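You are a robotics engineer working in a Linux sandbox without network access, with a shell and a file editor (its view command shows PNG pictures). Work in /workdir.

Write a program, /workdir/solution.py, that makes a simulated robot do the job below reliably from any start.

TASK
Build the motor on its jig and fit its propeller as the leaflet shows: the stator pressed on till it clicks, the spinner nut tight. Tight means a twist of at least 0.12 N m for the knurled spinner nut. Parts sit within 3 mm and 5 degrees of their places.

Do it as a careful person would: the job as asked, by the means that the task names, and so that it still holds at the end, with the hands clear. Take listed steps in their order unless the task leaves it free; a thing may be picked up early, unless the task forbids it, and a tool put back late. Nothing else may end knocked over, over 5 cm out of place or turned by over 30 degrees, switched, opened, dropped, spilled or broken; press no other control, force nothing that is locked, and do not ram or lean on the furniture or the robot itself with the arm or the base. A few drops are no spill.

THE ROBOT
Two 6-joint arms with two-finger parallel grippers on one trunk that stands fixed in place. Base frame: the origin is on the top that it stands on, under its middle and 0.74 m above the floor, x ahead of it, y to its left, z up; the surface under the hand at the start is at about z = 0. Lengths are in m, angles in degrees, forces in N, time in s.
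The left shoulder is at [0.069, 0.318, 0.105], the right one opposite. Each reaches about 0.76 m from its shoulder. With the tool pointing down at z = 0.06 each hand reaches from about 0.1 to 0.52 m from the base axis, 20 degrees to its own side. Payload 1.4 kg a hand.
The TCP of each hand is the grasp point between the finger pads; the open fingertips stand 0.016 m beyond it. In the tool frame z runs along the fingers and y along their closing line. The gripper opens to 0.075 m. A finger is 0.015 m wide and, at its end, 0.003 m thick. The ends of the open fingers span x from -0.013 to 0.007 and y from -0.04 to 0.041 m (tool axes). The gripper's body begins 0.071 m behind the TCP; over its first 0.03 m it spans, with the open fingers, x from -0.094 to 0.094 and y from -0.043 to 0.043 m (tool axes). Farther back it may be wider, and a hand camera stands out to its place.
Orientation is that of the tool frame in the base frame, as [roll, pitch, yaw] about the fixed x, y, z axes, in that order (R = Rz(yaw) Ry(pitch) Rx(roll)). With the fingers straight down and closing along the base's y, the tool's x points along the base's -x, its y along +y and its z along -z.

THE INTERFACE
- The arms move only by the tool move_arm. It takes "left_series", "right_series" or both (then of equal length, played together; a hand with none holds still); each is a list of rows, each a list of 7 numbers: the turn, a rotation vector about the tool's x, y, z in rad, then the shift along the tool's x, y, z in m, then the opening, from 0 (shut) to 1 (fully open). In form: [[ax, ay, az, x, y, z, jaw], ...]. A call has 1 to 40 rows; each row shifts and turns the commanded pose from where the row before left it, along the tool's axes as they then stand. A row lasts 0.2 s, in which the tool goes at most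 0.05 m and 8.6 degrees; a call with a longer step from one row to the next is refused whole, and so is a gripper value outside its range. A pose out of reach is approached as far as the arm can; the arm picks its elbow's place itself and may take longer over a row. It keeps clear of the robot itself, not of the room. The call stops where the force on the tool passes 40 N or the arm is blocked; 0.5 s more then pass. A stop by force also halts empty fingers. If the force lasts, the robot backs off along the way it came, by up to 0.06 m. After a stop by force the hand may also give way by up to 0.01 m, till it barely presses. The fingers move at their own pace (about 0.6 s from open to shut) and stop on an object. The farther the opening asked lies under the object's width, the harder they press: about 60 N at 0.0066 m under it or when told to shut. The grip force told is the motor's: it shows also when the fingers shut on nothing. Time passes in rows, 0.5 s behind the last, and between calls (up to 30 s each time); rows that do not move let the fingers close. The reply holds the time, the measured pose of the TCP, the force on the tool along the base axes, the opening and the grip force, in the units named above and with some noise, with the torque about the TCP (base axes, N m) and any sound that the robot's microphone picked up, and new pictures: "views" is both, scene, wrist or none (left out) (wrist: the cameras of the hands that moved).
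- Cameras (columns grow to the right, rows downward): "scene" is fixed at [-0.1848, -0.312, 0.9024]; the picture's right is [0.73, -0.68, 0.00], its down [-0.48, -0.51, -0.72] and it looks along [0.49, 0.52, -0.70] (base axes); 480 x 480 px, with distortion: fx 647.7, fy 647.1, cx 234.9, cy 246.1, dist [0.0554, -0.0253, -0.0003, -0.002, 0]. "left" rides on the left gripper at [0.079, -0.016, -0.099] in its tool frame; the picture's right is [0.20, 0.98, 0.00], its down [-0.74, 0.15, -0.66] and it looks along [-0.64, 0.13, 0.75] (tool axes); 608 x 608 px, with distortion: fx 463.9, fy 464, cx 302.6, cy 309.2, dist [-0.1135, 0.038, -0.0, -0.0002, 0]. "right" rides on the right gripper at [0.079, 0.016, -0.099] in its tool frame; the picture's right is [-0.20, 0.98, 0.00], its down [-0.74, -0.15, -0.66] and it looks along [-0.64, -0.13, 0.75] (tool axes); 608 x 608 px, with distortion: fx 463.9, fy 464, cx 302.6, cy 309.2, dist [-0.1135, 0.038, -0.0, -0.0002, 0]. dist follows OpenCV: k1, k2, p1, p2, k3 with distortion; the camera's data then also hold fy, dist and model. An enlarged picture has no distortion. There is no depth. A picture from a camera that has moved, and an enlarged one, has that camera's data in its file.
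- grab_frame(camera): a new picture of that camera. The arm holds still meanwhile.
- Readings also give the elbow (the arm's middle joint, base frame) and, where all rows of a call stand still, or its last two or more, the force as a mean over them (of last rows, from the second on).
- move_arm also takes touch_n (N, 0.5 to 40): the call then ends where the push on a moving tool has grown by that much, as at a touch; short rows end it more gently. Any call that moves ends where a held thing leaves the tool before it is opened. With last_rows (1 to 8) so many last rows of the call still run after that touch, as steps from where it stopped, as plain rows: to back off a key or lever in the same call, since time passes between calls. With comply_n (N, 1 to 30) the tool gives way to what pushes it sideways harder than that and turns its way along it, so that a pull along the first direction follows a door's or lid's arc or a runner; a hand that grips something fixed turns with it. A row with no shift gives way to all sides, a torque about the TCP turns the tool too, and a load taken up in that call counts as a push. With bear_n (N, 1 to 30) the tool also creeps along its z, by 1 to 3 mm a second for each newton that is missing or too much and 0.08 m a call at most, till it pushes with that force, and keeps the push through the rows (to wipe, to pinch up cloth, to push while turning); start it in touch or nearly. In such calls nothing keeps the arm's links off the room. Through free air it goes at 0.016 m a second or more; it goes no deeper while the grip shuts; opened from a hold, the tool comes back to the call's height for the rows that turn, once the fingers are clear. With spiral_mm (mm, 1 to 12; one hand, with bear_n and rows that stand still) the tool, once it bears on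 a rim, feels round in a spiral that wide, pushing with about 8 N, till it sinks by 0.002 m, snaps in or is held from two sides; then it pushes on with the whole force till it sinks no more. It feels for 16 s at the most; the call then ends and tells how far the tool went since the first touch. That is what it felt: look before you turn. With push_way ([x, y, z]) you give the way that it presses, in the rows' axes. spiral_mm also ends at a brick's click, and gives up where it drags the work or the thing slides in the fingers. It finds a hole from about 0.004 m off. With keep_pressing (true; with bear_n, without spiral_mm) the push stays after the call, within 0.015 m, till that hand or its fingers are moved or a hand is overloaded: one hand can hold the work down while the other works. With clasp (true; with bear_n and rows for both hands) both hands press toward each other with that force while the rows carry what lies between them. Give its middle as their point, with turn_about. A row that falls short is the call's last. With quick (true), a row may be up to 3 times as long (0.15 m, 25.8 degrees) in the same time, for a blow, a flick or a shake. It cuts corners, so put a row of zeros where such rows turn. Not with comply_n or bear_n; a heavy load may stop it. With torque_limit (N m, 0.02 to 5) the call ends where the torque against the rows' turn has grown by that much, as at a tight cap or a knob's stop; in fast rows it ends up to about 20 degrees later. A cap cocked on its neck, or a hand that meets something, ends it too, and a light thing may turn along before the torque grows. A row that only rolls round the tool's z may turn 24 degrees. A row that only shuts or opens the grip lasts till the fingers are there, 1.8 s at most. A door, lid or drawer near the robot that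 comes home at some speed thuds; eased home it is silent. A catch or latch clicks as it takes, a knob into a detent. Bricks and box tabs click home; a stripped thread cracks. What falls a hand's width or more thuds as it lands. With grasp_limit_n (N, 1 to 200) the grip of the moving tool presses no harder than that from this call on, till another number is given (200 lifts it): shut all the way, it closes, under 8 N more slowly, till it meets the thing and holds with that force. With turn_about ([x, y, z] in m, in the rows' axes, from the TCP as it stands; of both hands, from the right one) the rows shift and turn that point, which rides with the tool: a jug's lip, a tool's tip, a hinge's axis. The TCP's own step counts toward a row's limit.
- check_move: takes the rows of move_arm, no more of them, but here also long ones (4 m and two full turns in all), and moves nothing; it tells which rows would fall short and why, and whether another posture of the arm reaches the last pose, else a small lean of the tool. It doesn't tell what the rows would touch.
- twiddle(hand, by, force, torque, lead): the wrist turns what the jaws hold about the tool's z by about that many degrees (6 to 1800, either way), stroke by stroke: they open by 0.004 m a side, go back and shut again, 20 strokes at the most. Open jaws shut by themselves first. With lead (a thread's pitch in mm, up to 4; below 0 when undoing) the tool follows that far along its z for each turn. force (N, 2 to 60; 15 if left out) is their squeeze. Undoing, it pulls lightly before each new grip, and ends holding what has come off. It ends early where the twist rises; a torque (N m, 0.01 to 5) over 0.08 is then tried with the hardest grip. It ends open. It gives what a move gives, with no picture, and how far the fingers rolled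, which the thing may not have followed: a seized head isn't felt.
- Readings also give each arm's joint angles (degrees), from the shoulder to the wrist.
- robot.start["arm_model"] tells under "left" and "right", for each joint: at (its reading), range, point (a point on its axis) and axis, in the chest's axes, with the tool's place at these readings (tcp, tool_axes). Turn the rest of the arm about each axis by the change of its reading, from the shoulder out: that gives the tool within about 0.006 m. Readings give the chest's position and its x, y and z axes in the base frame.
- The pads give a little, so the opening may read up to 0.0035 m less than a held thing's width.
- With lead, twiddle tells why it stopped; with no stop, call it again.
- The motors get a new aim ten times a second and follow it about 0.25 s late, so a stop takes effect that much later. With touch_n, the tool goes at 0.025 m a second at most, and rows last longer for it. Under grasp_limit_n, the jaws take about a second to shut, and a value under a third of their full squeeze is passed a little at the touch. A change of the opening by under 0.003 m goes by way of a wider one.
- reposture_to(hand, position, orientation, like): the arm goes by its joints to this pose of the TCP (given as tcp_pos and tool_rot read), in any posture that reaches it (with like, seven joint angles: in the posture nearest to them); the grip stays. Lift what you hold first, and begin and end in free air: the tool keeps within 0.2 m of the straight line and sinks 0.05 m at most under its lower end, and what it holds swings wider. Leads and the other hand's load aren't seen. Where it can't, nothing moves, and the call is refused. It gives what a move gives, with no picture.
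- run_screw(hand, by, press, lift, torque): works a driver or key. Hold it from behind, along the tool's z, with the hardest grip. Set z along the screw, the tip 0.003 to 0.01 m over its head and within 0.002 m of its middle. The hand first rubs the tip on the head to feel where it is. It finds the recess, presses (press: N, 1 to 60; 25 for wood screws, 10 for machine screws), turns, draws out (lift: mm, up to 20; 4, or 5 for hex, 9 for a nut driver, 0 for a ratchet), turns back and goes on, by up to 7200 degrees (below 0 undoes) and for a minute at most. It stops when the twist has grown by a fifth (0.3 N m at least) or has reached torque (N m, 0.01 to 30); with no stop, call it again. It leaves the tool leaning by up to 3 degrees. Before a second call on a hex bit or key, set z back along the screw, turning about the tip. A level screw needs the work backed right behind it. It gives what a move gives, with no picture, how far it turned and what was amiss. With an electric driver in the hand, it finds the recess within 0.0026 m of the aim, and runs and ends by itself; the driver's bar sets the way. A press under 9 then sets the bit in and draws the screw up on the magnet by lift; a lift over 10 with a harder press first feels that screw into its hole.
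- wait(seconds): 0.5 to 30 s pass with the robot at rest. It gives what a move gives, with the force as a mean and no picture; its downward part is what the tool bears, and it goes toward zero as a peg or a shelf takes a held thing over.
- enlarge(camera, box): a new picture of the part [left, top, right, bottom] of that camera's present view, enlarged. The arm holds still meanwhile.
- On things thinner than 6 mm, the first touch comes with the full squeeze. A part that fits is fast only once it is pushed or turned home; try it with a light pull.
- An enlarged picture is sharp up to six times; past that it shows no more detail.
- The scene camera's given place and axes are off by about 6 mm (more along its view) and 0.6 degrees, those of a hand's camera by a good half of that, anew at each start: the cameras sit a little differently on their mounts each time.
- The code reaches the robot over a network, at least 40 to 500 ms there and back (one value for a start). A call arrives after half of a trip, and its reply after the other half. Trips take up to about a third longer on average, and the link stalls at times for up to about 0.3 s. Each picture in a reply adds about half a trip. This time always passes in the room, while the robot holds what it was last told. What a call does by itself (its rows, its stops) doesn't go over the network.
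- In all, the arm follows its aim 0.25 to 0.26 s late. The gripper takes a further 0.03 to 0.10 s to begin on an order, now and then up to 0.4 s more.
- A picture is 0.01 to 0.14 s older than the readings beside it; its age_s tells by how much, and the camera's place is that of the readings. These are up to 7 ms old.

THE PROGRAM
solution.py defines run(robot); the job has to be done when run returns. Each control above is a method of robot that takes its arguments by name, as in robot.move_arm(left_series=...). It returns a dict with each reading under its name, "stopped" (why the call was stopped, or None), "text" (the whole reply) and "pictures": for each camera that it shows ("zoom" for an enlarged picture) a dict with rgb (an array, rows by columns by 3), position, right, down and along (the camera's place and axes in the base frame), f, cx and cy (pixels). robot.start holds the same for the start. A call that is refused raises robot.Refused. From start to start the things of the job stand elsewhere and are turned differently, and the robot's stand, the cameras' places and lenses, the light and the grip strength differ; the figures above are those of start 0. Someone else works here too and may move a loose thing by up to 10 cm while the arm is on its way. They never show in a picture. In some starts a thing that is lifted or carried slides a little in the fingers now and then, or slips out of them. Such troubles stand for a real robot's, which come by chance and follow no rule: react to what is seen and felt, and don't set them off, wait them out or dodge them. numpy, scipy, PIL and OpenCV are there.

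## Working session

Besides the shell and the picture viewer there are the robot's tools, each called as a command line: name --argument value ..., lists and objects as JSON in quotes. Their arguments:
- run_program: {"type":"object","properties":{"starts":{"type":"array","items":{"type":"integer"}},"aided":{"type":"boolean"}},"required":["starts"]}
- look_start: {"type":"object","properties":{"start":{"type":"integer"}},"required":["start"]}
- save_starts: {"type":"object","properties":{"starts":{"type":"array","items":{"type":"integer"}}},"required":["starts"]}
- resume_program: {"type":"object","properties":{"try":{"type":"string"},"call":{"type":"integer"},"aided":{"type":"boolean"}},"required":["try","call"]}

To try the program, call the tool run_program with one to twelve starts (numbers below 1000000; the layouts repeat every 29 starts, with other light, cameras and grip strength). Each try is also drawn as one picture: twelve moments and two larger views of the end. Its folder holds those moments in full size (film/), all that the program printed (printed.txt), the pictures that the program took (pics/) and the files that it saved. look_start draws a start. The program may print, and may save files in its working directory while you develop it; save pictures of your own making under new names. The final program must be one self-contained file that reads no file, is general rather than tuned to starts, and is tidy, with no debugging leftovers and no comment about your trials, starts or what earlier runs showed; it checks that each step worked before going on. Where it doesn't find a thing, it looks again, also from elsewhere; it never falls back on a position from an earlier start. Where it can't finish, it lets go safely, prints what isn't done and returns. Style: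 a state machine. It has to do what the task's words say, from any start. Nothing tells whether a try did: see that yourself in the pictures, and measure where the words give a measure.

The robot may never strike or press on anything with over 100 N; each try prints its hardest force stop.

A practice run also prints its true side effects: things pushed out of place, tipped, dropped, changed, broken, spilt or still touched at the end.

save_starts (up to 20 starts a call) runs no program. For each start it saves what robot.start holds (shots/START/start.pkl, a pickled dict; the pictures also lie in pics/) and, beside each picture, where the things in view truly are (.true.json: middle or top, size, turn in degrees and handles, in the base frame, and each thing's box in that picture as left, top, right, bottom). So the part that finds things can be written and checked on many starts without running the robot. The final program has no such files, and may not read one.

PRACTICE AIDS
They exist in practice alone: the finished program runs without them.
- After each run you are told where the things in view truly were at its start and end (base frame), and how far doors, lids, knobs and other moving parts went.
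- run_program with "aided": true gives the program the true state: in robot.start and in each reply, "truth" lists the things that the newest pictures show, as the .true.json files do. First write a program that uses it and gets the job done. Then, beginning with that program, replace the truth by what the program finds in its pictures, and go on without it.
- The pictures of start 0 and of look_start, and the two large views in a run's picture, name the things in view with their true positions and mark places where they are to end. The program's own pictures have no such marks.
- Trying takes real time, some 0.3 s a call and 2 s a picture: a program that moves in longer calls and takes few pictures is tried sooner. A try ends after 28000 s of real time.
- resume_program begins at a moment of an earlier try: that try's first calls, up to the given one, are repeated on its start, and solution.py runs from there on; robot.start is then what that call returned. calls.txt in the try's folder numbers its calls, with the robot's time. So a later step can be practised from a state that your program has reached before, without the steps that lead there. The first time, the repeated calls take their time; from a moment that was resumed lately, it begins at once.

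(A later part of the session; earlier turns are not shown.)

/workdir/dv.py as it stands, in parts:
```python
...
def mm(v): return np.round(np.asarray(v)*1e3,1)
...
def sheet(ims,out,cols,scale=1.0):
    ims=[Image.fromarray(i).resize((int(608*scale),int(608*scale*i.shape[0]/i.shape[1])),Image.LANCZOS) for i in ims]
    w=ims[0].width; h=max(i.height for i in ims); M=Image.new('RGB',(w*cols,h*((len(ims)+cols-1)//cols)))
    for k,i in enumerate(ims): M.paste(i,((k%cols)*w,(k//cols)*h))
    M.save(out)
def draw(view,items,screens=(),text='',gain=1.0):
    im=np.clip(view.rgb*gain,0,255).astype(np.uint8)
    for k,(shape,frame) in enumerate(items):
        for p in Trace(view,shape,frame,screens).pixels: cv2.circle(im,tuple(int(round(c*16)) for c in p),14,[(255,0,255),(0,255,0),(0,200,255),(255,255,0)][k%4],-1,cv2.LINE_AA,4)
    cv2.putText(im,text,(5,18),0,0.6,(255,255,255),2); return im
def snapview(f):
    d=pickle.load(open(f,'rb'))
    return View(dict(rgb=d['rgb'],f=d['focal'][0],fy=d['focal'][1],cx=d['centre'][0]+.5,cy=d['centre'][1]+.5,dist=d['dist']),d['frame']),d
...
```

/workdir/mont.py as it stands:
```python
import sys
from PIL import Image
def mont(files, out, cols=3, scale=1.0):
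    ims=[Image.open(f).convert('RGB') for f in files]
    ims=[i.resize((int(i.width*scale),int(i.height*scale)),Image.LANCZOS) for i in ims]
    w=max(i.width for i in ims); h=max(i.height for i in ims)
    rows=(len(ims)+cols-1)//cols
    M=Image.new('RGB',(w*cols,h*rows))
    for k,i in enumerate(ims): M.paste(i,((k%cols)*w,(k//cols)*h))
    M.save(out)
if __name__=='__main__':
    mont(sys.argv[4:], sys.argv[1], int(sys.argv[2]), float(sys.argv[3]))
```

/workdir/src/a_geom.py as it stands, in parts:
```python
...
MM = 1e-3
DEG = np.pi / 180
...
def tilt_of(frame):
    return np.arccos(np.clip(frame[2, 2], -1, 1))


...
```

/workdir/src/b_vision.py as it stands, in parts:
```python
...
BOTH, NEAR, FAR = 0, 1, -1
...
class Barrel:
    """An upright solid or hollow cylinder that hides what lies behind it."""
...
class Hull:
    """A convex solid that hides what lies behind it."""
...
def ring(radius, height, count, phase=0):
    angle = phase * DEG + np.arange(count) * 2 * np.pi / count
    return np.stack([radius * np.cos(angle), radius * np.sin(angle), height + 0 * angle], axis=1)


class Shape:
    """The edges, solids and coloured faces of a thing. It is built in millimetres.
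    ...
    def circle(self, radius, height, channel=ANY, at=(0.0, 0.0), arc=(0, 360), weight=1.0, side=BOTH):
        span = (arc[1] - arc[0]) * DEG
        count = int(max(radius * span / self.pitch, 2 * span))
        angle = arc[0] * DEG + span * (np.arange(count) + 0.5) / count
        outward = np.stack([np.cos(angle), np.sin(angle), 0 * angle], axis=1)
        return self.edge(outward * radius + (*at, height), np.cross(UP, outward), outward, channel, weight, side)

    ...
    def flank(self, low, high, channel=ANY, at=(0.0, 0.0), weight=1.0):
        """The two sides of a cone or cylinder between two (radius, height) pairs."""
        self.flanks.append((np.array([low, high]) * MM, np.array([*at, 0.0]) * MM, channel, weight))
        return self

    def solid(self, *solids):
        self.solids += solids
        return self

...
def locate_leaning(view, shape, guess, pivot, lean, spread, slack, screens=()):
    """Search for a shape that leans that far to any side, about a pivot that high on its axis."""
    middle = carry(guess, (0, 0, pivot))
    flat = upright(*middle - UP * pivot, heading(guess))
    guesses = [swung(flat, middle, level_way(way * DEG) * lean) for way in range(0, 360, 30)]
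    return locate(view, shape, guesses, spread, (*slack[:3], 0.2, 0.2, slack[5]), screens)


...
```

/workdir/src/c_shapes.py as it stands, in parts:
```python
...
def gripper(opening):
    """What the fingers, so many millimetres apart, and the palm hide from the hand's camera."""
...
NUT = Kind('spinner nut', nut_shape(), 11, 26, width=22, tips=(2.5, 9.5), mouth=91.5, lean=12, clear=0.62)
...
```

```bash
cd /workdir && ls runs/037_start56/*.pkl | tr '\n' ' '; grep -E "#[0-9]+ spinner nut \[ ?(19|20|21)" runs/037_start56/out.txt | cut -c1-130;  grep about runs/037_start56/out.txt | tail -34 | cut -c1-140 | head -20; python3 mont.py /tmp/m.png 3 0.8 runs/037_start56/s23[0-4].jpg runs/037_start56/s226.jpg
```

```text
runs/037_start56/s035.pkl runs/037_start56/s036.pkl runs/037_start56/s052.pkl runs/037_start56/s053.pkl runs/037_start56/s054.pkl runs/037_start56/s069.pkl runs/037_start56/s071.pkl runs/037_start56/s127.pkl runs/037_start56/s128.pkl runs/037_start56/s129.pkl runs/037_start56/s147.pkl runs/037_start56/s148.pkl runs/037_start56/s149.pkl runs/037_start56/s150.pkl runs/037_start56/s160.pkl runs/037_start56/s161.pkl runs/037_start56/s163.pkl runs/037_start56/s164.pkl runs/037_start56/s187.pkl runs/037_start56/s190.pkl runs/037_start56/s191.pkl runs/037_start56/s192.pkl runs/037_start56/s220.pkl runs/037_start56/s221.pkl runs/037_start56/s233.pkl runs/037_start56/s234.pkl runs/037_start56/s238.pkl runs/037_start56/s239.pkl runs/037_start56/s241.pkl runs/037_start56/s242.pkl runs/037_start56/s248.pkl runs/037_start56/s249.pkl runs/037_start56/s251.pkl runs/037_start56/s252.pkl runs/037_start56/s255.pkl runs/037_start56/s256.pkl runs/037_start56/s258.pkl runs/037_start56/s259.pkl runs/037_start56/s262.pkl runs/037_start56/s263.pkl runs/037_start56/s266.pkl runs/037_start56/s267.pkl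 runs/037_start56/s269.pkl runs/037_start56/s270.pkl runs/037_start56/s273.pkl runs/037_start56/s274.pkl runs/037_start56/s278.pkl runs/037_start56/s279.pkl runs/037_start56/s283.pkl runs/037_start56/s284.pkl  634.5    #228 spinner nut [198.9  40.2  75.2] tilt [-0.1 -0. ] yaw 60.6 sup 0.87 moved [ 0.2  0.3 -0.5]
 660.0    #233 spinner nut [193.4  38.4  11.2] tilt [ 0.2 -0.6] yaw -0.0 sup 0.43 moved [-5.7  0.2  9.5]
 660.0    #234 spinner nut [196.1  40.6   0.9] tilt [0.9 0.8] yaw -0.0 sup 0.29 moved [-3.   2.4 -0.8]
 719.9    #251 spinner nut [208.5  49.9  32.3] tilt [-2.8  3.2] yaw 0.1 sup 0.47 moved [-2.8  2.9 13. ]
 719.9    #252 spinner nut [205.9  46.3  14.7] tilt [-2.2  4.3] yaw 0.1 sup 0.41 moved [-5.4 -0.7 -4.6]
 728.0    #255 spinner nut [196.1  53.4  28.1] tilt [ 1.1 -0.6] yaw 0.0 sup 0.41 moved [-2.9  4.1  8.3]
 728.0    #256 spinner nut [199.2  49.2  19.4] tilt [ 0.8 -0.2] yaw 0.0 sup 0.38 moved [ 0.1 -0.1 -0.4]
 742.8    #262 spinner nut [206.7  44.4   2.6] tilt [0.6 5.2] yaw -0.0 sup 0.46 moved [ 2.9  7.9 14.6]
 742.8    #263 spinner nut [203.9  36.1 -16.4] tilt [0.9 5.6] yaw -0.1 sup 0.41 moved [ 0.1 -0.5 -4.5]
 752.1    #266 spinner nut [209.5  39.2 -19.2] tilt [ 2.2 -0.5] yaw 0.0 sup 0.38 moved [ 2.8 -3.5 -1.1]
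 752.1    #267 spinner nut [209.5  44.4 -27. ] tilt [1.5 0.7] yaw -0.0 sup 0.37 moved [ 2.8  1.7 -8.9]
 770.5    #273 spinner nut [198.   51.7  28.2] tilt [0.6 0.7] yaw -0.0 sup 0.43 moved [-2.3  3.7 10.9]
 770.5    #274 spinner nut [200.5  47.8  15.8] tilt [1.  0.8] yaw -0.0 sup 0.37 moved [ 0.1 -0.3 -1.5]
 785.0    #278 spinner nut [195.9  38.7  11.3] tilt [3.  1.7] yaw -0.1 sup 0.39 moved [-6.5 -0.7 14.3]
 785.0    #279 spinner nut [202.7  39.5  -3.3] tilt [3.6 1.1] yaw -0.0 sup 0.39 moved [ 0.4  0.1 -0.3]
 800.6    #283 spinner nut [206.   47.1  12.2] tilt [2.5 3. ] yaw -0.1 sup 0.46 moved [ 5.6  7.2 12.3]
 800.6    #284 spinner nut [203.1  39.5  -4.1] tilt [2.  2.2] yaw -0.1 sup 0.33 moved [ 2.7 -0.4 -3.9]
 494.8    #162 about left [ 78. -11.   0. 102.  78.  89.  61.] leaflet True nut[ 390 -110]0.35/0 wash[364 211]0.86/0 nut[ 441 -254]0.65/0 pr
 501.9    #165 about left [ 82. -33.   0. 116.  81.  89. -59.] leaflet True nut[ 390 -110]0.35/0 wash[364 211]0.86/0 nut[ 441 -254]0.65/0 pr
 560.8    #193 about left [16. 16.  0. 87. 77. 90.  1.] leaflet True nut[ 390 -110]0.35/0 nut[ 441 -254]0.65/0 wash[369 207]0.80/0
 614.8    #222 about right [ 6. 24.  0. 76. 74. 88.  3.] leaflet True nut[ 390 -110]0.35/0 nut[ 441 -251]0.63/1
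 645.2    #229 about right [ 75. -10.   0.  88.  82.  90.  -0.] leaflet True nut[ 390 -110]0.35/0
 648.3    #230 about right [ 75. -10.   0. 103.  82.  90.  -0.] leaflet True nut[ 390 -110]0.35/0
 651.2    #231 about right [ 60. -10.   0.  88.  82.  90.   0.] leaflet True nut[ 390 -110]0.35/0 nut[209  41]0.47/1
 660.0    #232 about left [55.  9.  0. 95. 76. 89. 56.] leaflet True nut[ 390 -110]0.35/0 nut[199  38]0.47/0
 664.4    #235 about left [ 60. -10.   0.  88.  82.  90. 112.] leaflet True nut[ 390 -110]0.35/0
 667.6    #236 about left [ 75. -10.   0.  76.  82.  90. 112.] leaflet True nut[ 390 -110]0.35/0
 677.0    #237 about right [26. 27.  0. 71. 81. 88. 60.] leaflet True 
 681.4    #240 about right [-9. 18.  0. 84. 78. 88.  3.] leaflet True 
 685.3    #243 about right [-15. -10.   0.  88.  82.  90.  -0.] leaflet True 
 688.3    #244 about right [  0. -10.   0.  88.  82.  90.   0.] leaflet True 
 694.3    #245 about right [-30. -10.   0.  88.  82.  90. 112.] leaflet True 
 699.0    #246 about right [ 45. -10.   0.  88.  82.  90. 112.] leaflet True 
 707.8    #247 about right [ 57.  24.   0.  79.  76.  88. -54.] leaflet True nut[216  29]0.38/2
 719.9    #250 about left [ 64.  12.   0.  86.  82.  89. -55.] leaflet True nut[211  47]0.42/4
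 724.7    #253 about left [ 60. -10.   0.  88.  82.  90.   0.] leaflet True nut[200  53]0.39/0
 728.0    #254 about left [60.  9.  0. 89. 81. 89.  1.] leaflet True nut[199  49]0.48/2
```

View /tmp/m.png

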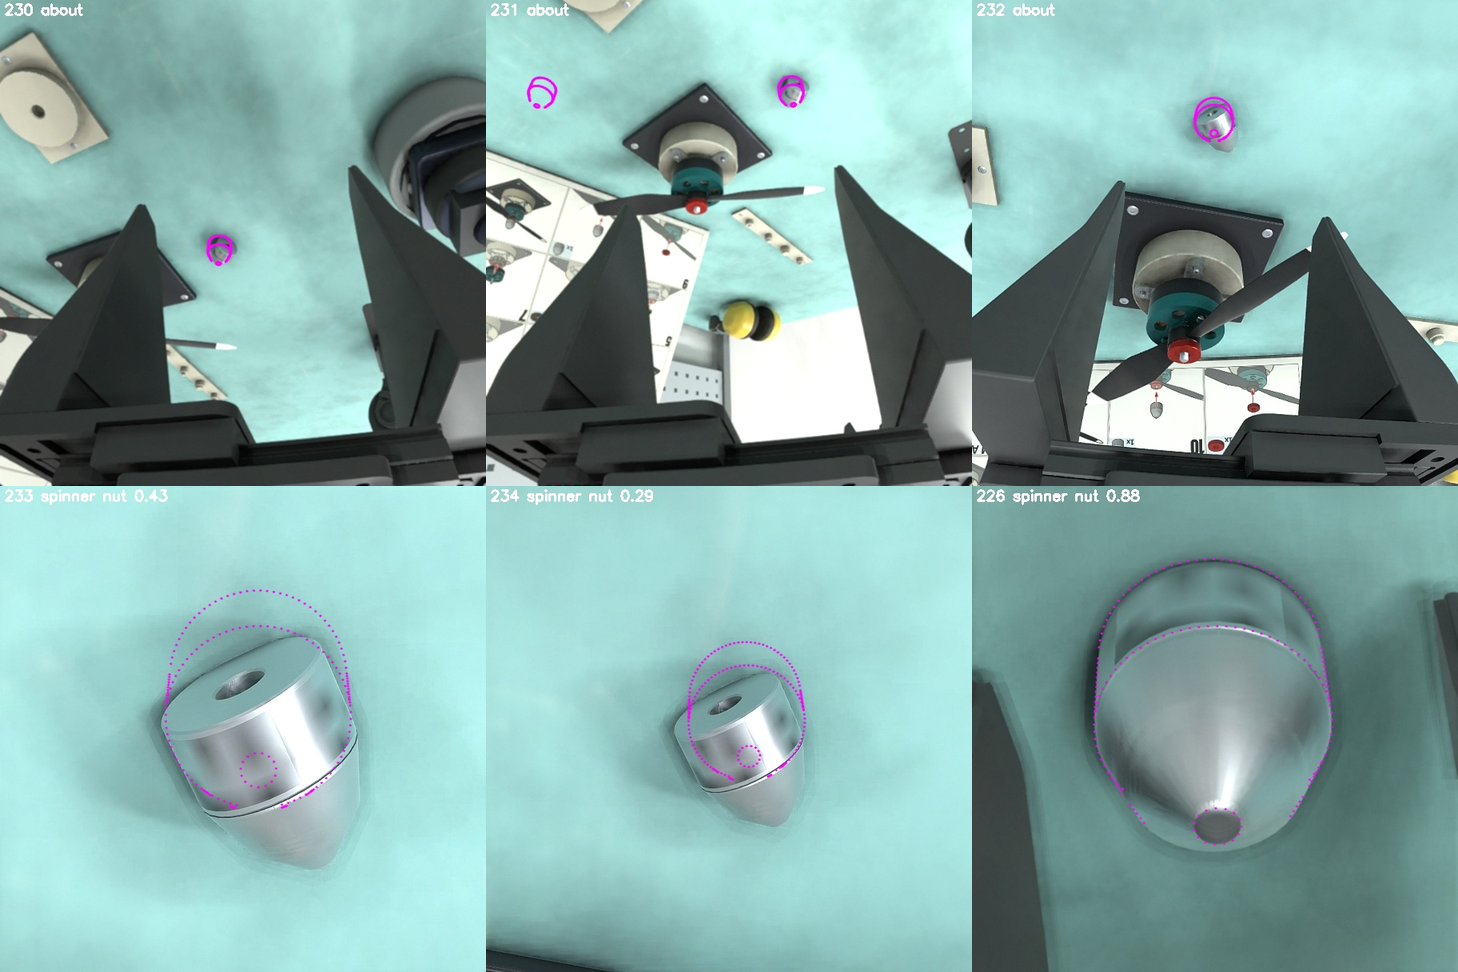

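```bash
cd /workdir && cat > t52.py <<'E'
exec(open('dv.py').read())
def nut2():
    shape = Shape(0.8).circle(11, 12).circle(11, 0.0, side=NEAR).flank((11, 1), (11, 11))
    shape.flank((11, 12), (9.14, 17)).flank((9.14, 17), (7.2, 21.5)).circle(2.0, 26.3).circle(3.1,0.0,weight=2)
    return shape.solid(Barrel(10.5, 0, 11.5), Hull(np.vstack([ring(10.6, 11.5, 16), ring(8.9, 17, 16), ring(6.8, 21, 16)])))
ims=[]
for n in (233,234,251,252,255,256,262,263,266,267,273,274,278,279,283,284):
    v,d=snapview(f'runs/037_start56/s{n}.pkl'); k=NUT
    sc=[(gripper(round(w/MM)),t) for t,w in d['tools']]
    sp=.01 if n in (233,251,255,262,266,273,278,283) else .025
    for shape in (k.shape,nut2()):
        t0=time.time()
        f,s,_=locate_leaning(v,shape,d['guess'],.013,90*DEG,sp,(.006,.006,min(sp,.012),.2,.2,.2),sc)
        print(n,mm(d['guess'][:3,3]),mm(f[:3,3]),'tilt',round(tilt_of(f)/DEG),'way',round(np.arctan2(f[1,2],f[0,2])/DEG),round(s,2),round(time.time()-t0,1))
    ims.append(draw(v,[(shape,f)],sc,f'{n} {s:.2f}',1.2))
sheet(ims,'/tmp/m.png',4,0.6)
E
python3 t52.py
```

```text
233 [199.1  38.3   1.6] [188.6  35.1  22.7] tilt 93 way 34 0.64 0.4
233 [199.1  38.3   1.6] [195.3  36.7   8. ] tilt 88 way 35 0.72 0.4
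234 [199.1  38.3   1.6] [194.6  34.2  12.4] tilt 90 way 30 0.41 0.1
234 [199.1  38.3   1.6] [197.1  42.9  17.3] tilt 87 way -54 0.31 0.1
251 [211.3  47.   19.2] [194.7  39.   22.3] tilt 92 way 31 0.53 0.4
251 [211.3  47.   19.2] [197.2  43.8  33.8] tilt 92 way 31 0.51 0.4
252 [211.3  47.   19.2] [224.2  42.1  30.7] tilt 79 way 148 0.36 0.2
252 [211.3  47.   19.2] [222.6  45.1  34.2] tilt 89 way -176 0.37 0.2
255 [199.1  49.3  19.8] [188.9  43.9  29. ] tilt 88 way 31 0.47 0.4
255 [199.1  49.3  19.8] [195.2  36.1  11. ] tilt 89 way 36 0.67 0.4
256 [199.1  49.3  19.8] [206.3  45.6  30.8] tilt 90 way 147 0.38 0.1
256 [199.1  49.3  19.8] [190.2  43.   31.9] tilt 85 way 34 0.4 0.2
262 [203.8  36.6 -12. ] [194.7  36.8  14. ] tilt 88 way 35 0.59 0.4
262 [203.8  36.6 -12. ] [194.7  36.8  14. ] tilt 88 way 35 0.59 0.4
263 [203.8  36.6 -12. ] [203.2  21.8   4.6] tilt 83 way 58 0.34 0.1
263 [203.8  36.6 -12. ] [203.2  21.8   4.6] tilt 83 way 58 0.34 0.1
266 [206.6  42.7 -18.1] [194.2  36.6  12.3] tilt 93 way 32 0.55 0.4
266 [206.6  42.7 -18.1] [197.2  37.1   6. ] tilt 91 way 32 0.46 0.4
267 [206.6  42.7 -18.1] [212.9  30.  -12.1] tilt 96 way 120 0.34 0.1
267 [206.6  42.7 -18.1] [218.9  36.1  -7.2] tilt 100 way 147 0.32 0.1
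273 [200.3  48.1  17.3] [208.6  43.1  21. ] tilt 87 way 148 0.36 0.4
273 [200.3  48.1  17.3] [195.8  35.9  11.2] tilt 89 way 36 0.72 0.4
274 [200.3  48.1  17.3] [207.2  45.1  29.1] tilt 89 way 147 0.42 0.1
274 [200.3  48.1  17.3] [207.2  45.1  29.1] tilt 89 way 147 0.42 0.1
278 [202.4  39.5  -3. ] [193.4  35.9  14. ] tilt 94 way 31 0.51 0.4
278 [202.4  39.5  -3. ] [195.1  36.7  12.1] tilt 91 way 32 0.57 0.4
279 [202.4  39.5  -3. ] [194.1  34.8  14.5] tilt 93 way 29 0.46 0.1
279 [202.4  39.5  -3. ] [211.1  35.    5.6] tilt 91 way 147 0.36 0.1
283 [200.4  40.   -0.1] [192.8  32.3   5.9] tilt 86 way 36 0.71 0.4
283 [200.4  40.   -0.1] [196.   39.9  25.9] tilt 87 way 35 0.64 0.4
284 [200.4  40.   -0.1] [199.9  42.9  18. ] tilt 92 way -57 0.34 0.1
284 [200.4  40.   -0.1] [199.6  41.8  15.9] tilt 90 way -57 0.34 0.1
```

View /tmp/m.png

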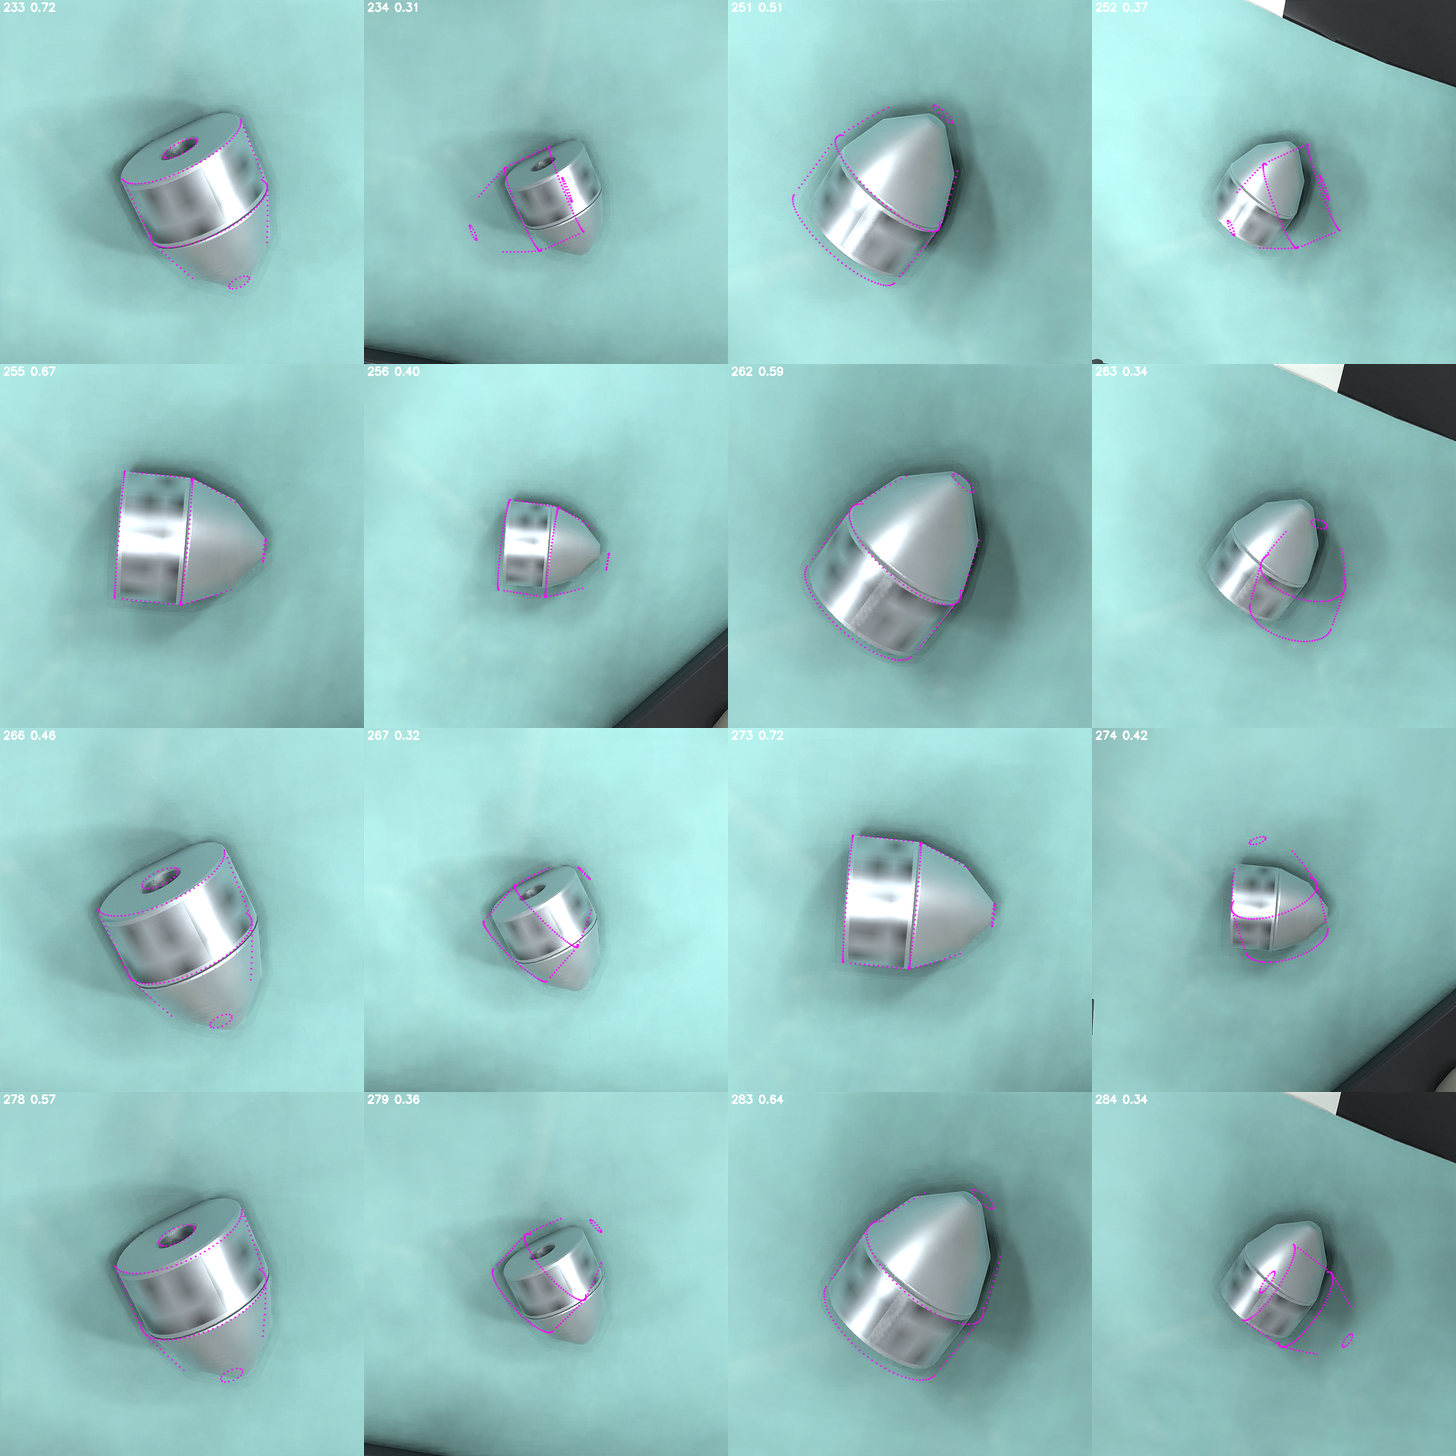

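```bash
cd /workdir && ls && wc -l src/*.py xg.py && cat mk.sh
```

```text
__pycache__
dev.py
dv.py
e1.py
e10.py
e11.py
e12.py
e13.py
e14.py
e15.py
e16.py
e17.py
e18.py
e2.py
e3.py
e4.py
e5.py
e6.py
e7.py
e8.py
e9.py
ed.py
kin_test.py
mk.sh
mont.py
old
p1.py
p2.py
p3.py
p4.py
p5.py
p6.py
p7.py
pics
runs
shots
solution.py
src
start0
t1.py
t10.py
t11.py
t12.py
t13.py
t14.py
t15.py
t16.py
t17.py
t18.py
t19.py
t2.py
t20.py
t21.py
t22.py
t23.py
t24.py
t25.py
t26.py
t27.py
t28.py
t3.py
t30.py
t31.py
t32.py
t33.py
t34.py
t35.py
t36.py
t37.py
t38.py
t39.py
t4.py
t40.py
t41.py
t42.py
t43.py
t44.py
t45.py
t46.py
t47.py
t48.py
t49.py
t5.py
t50.py
t51.py
t52.py
t6.py
t7.py
t8.py
t9.py
v
xd.py
xe.py
xg.py
xl.py
xlib.py
xp.py
   147 src/a_geom.py
   446 src/b_vision.py
   232 src/c_shapes.py
   293 src/d_arm.py
   165 src/e_bench.py
   334 src/f_plan.py
   817 src/g_job.py
    96 xg.py
  2530 total
#!/bin/bash
cd /workdir; cat src/[a-g]_*.py "$@" > solution.py; python3 -m py_compile solution.py; python3 -m pyflakes solution.py 2>/dev/null | head; wc -l solution.py
```

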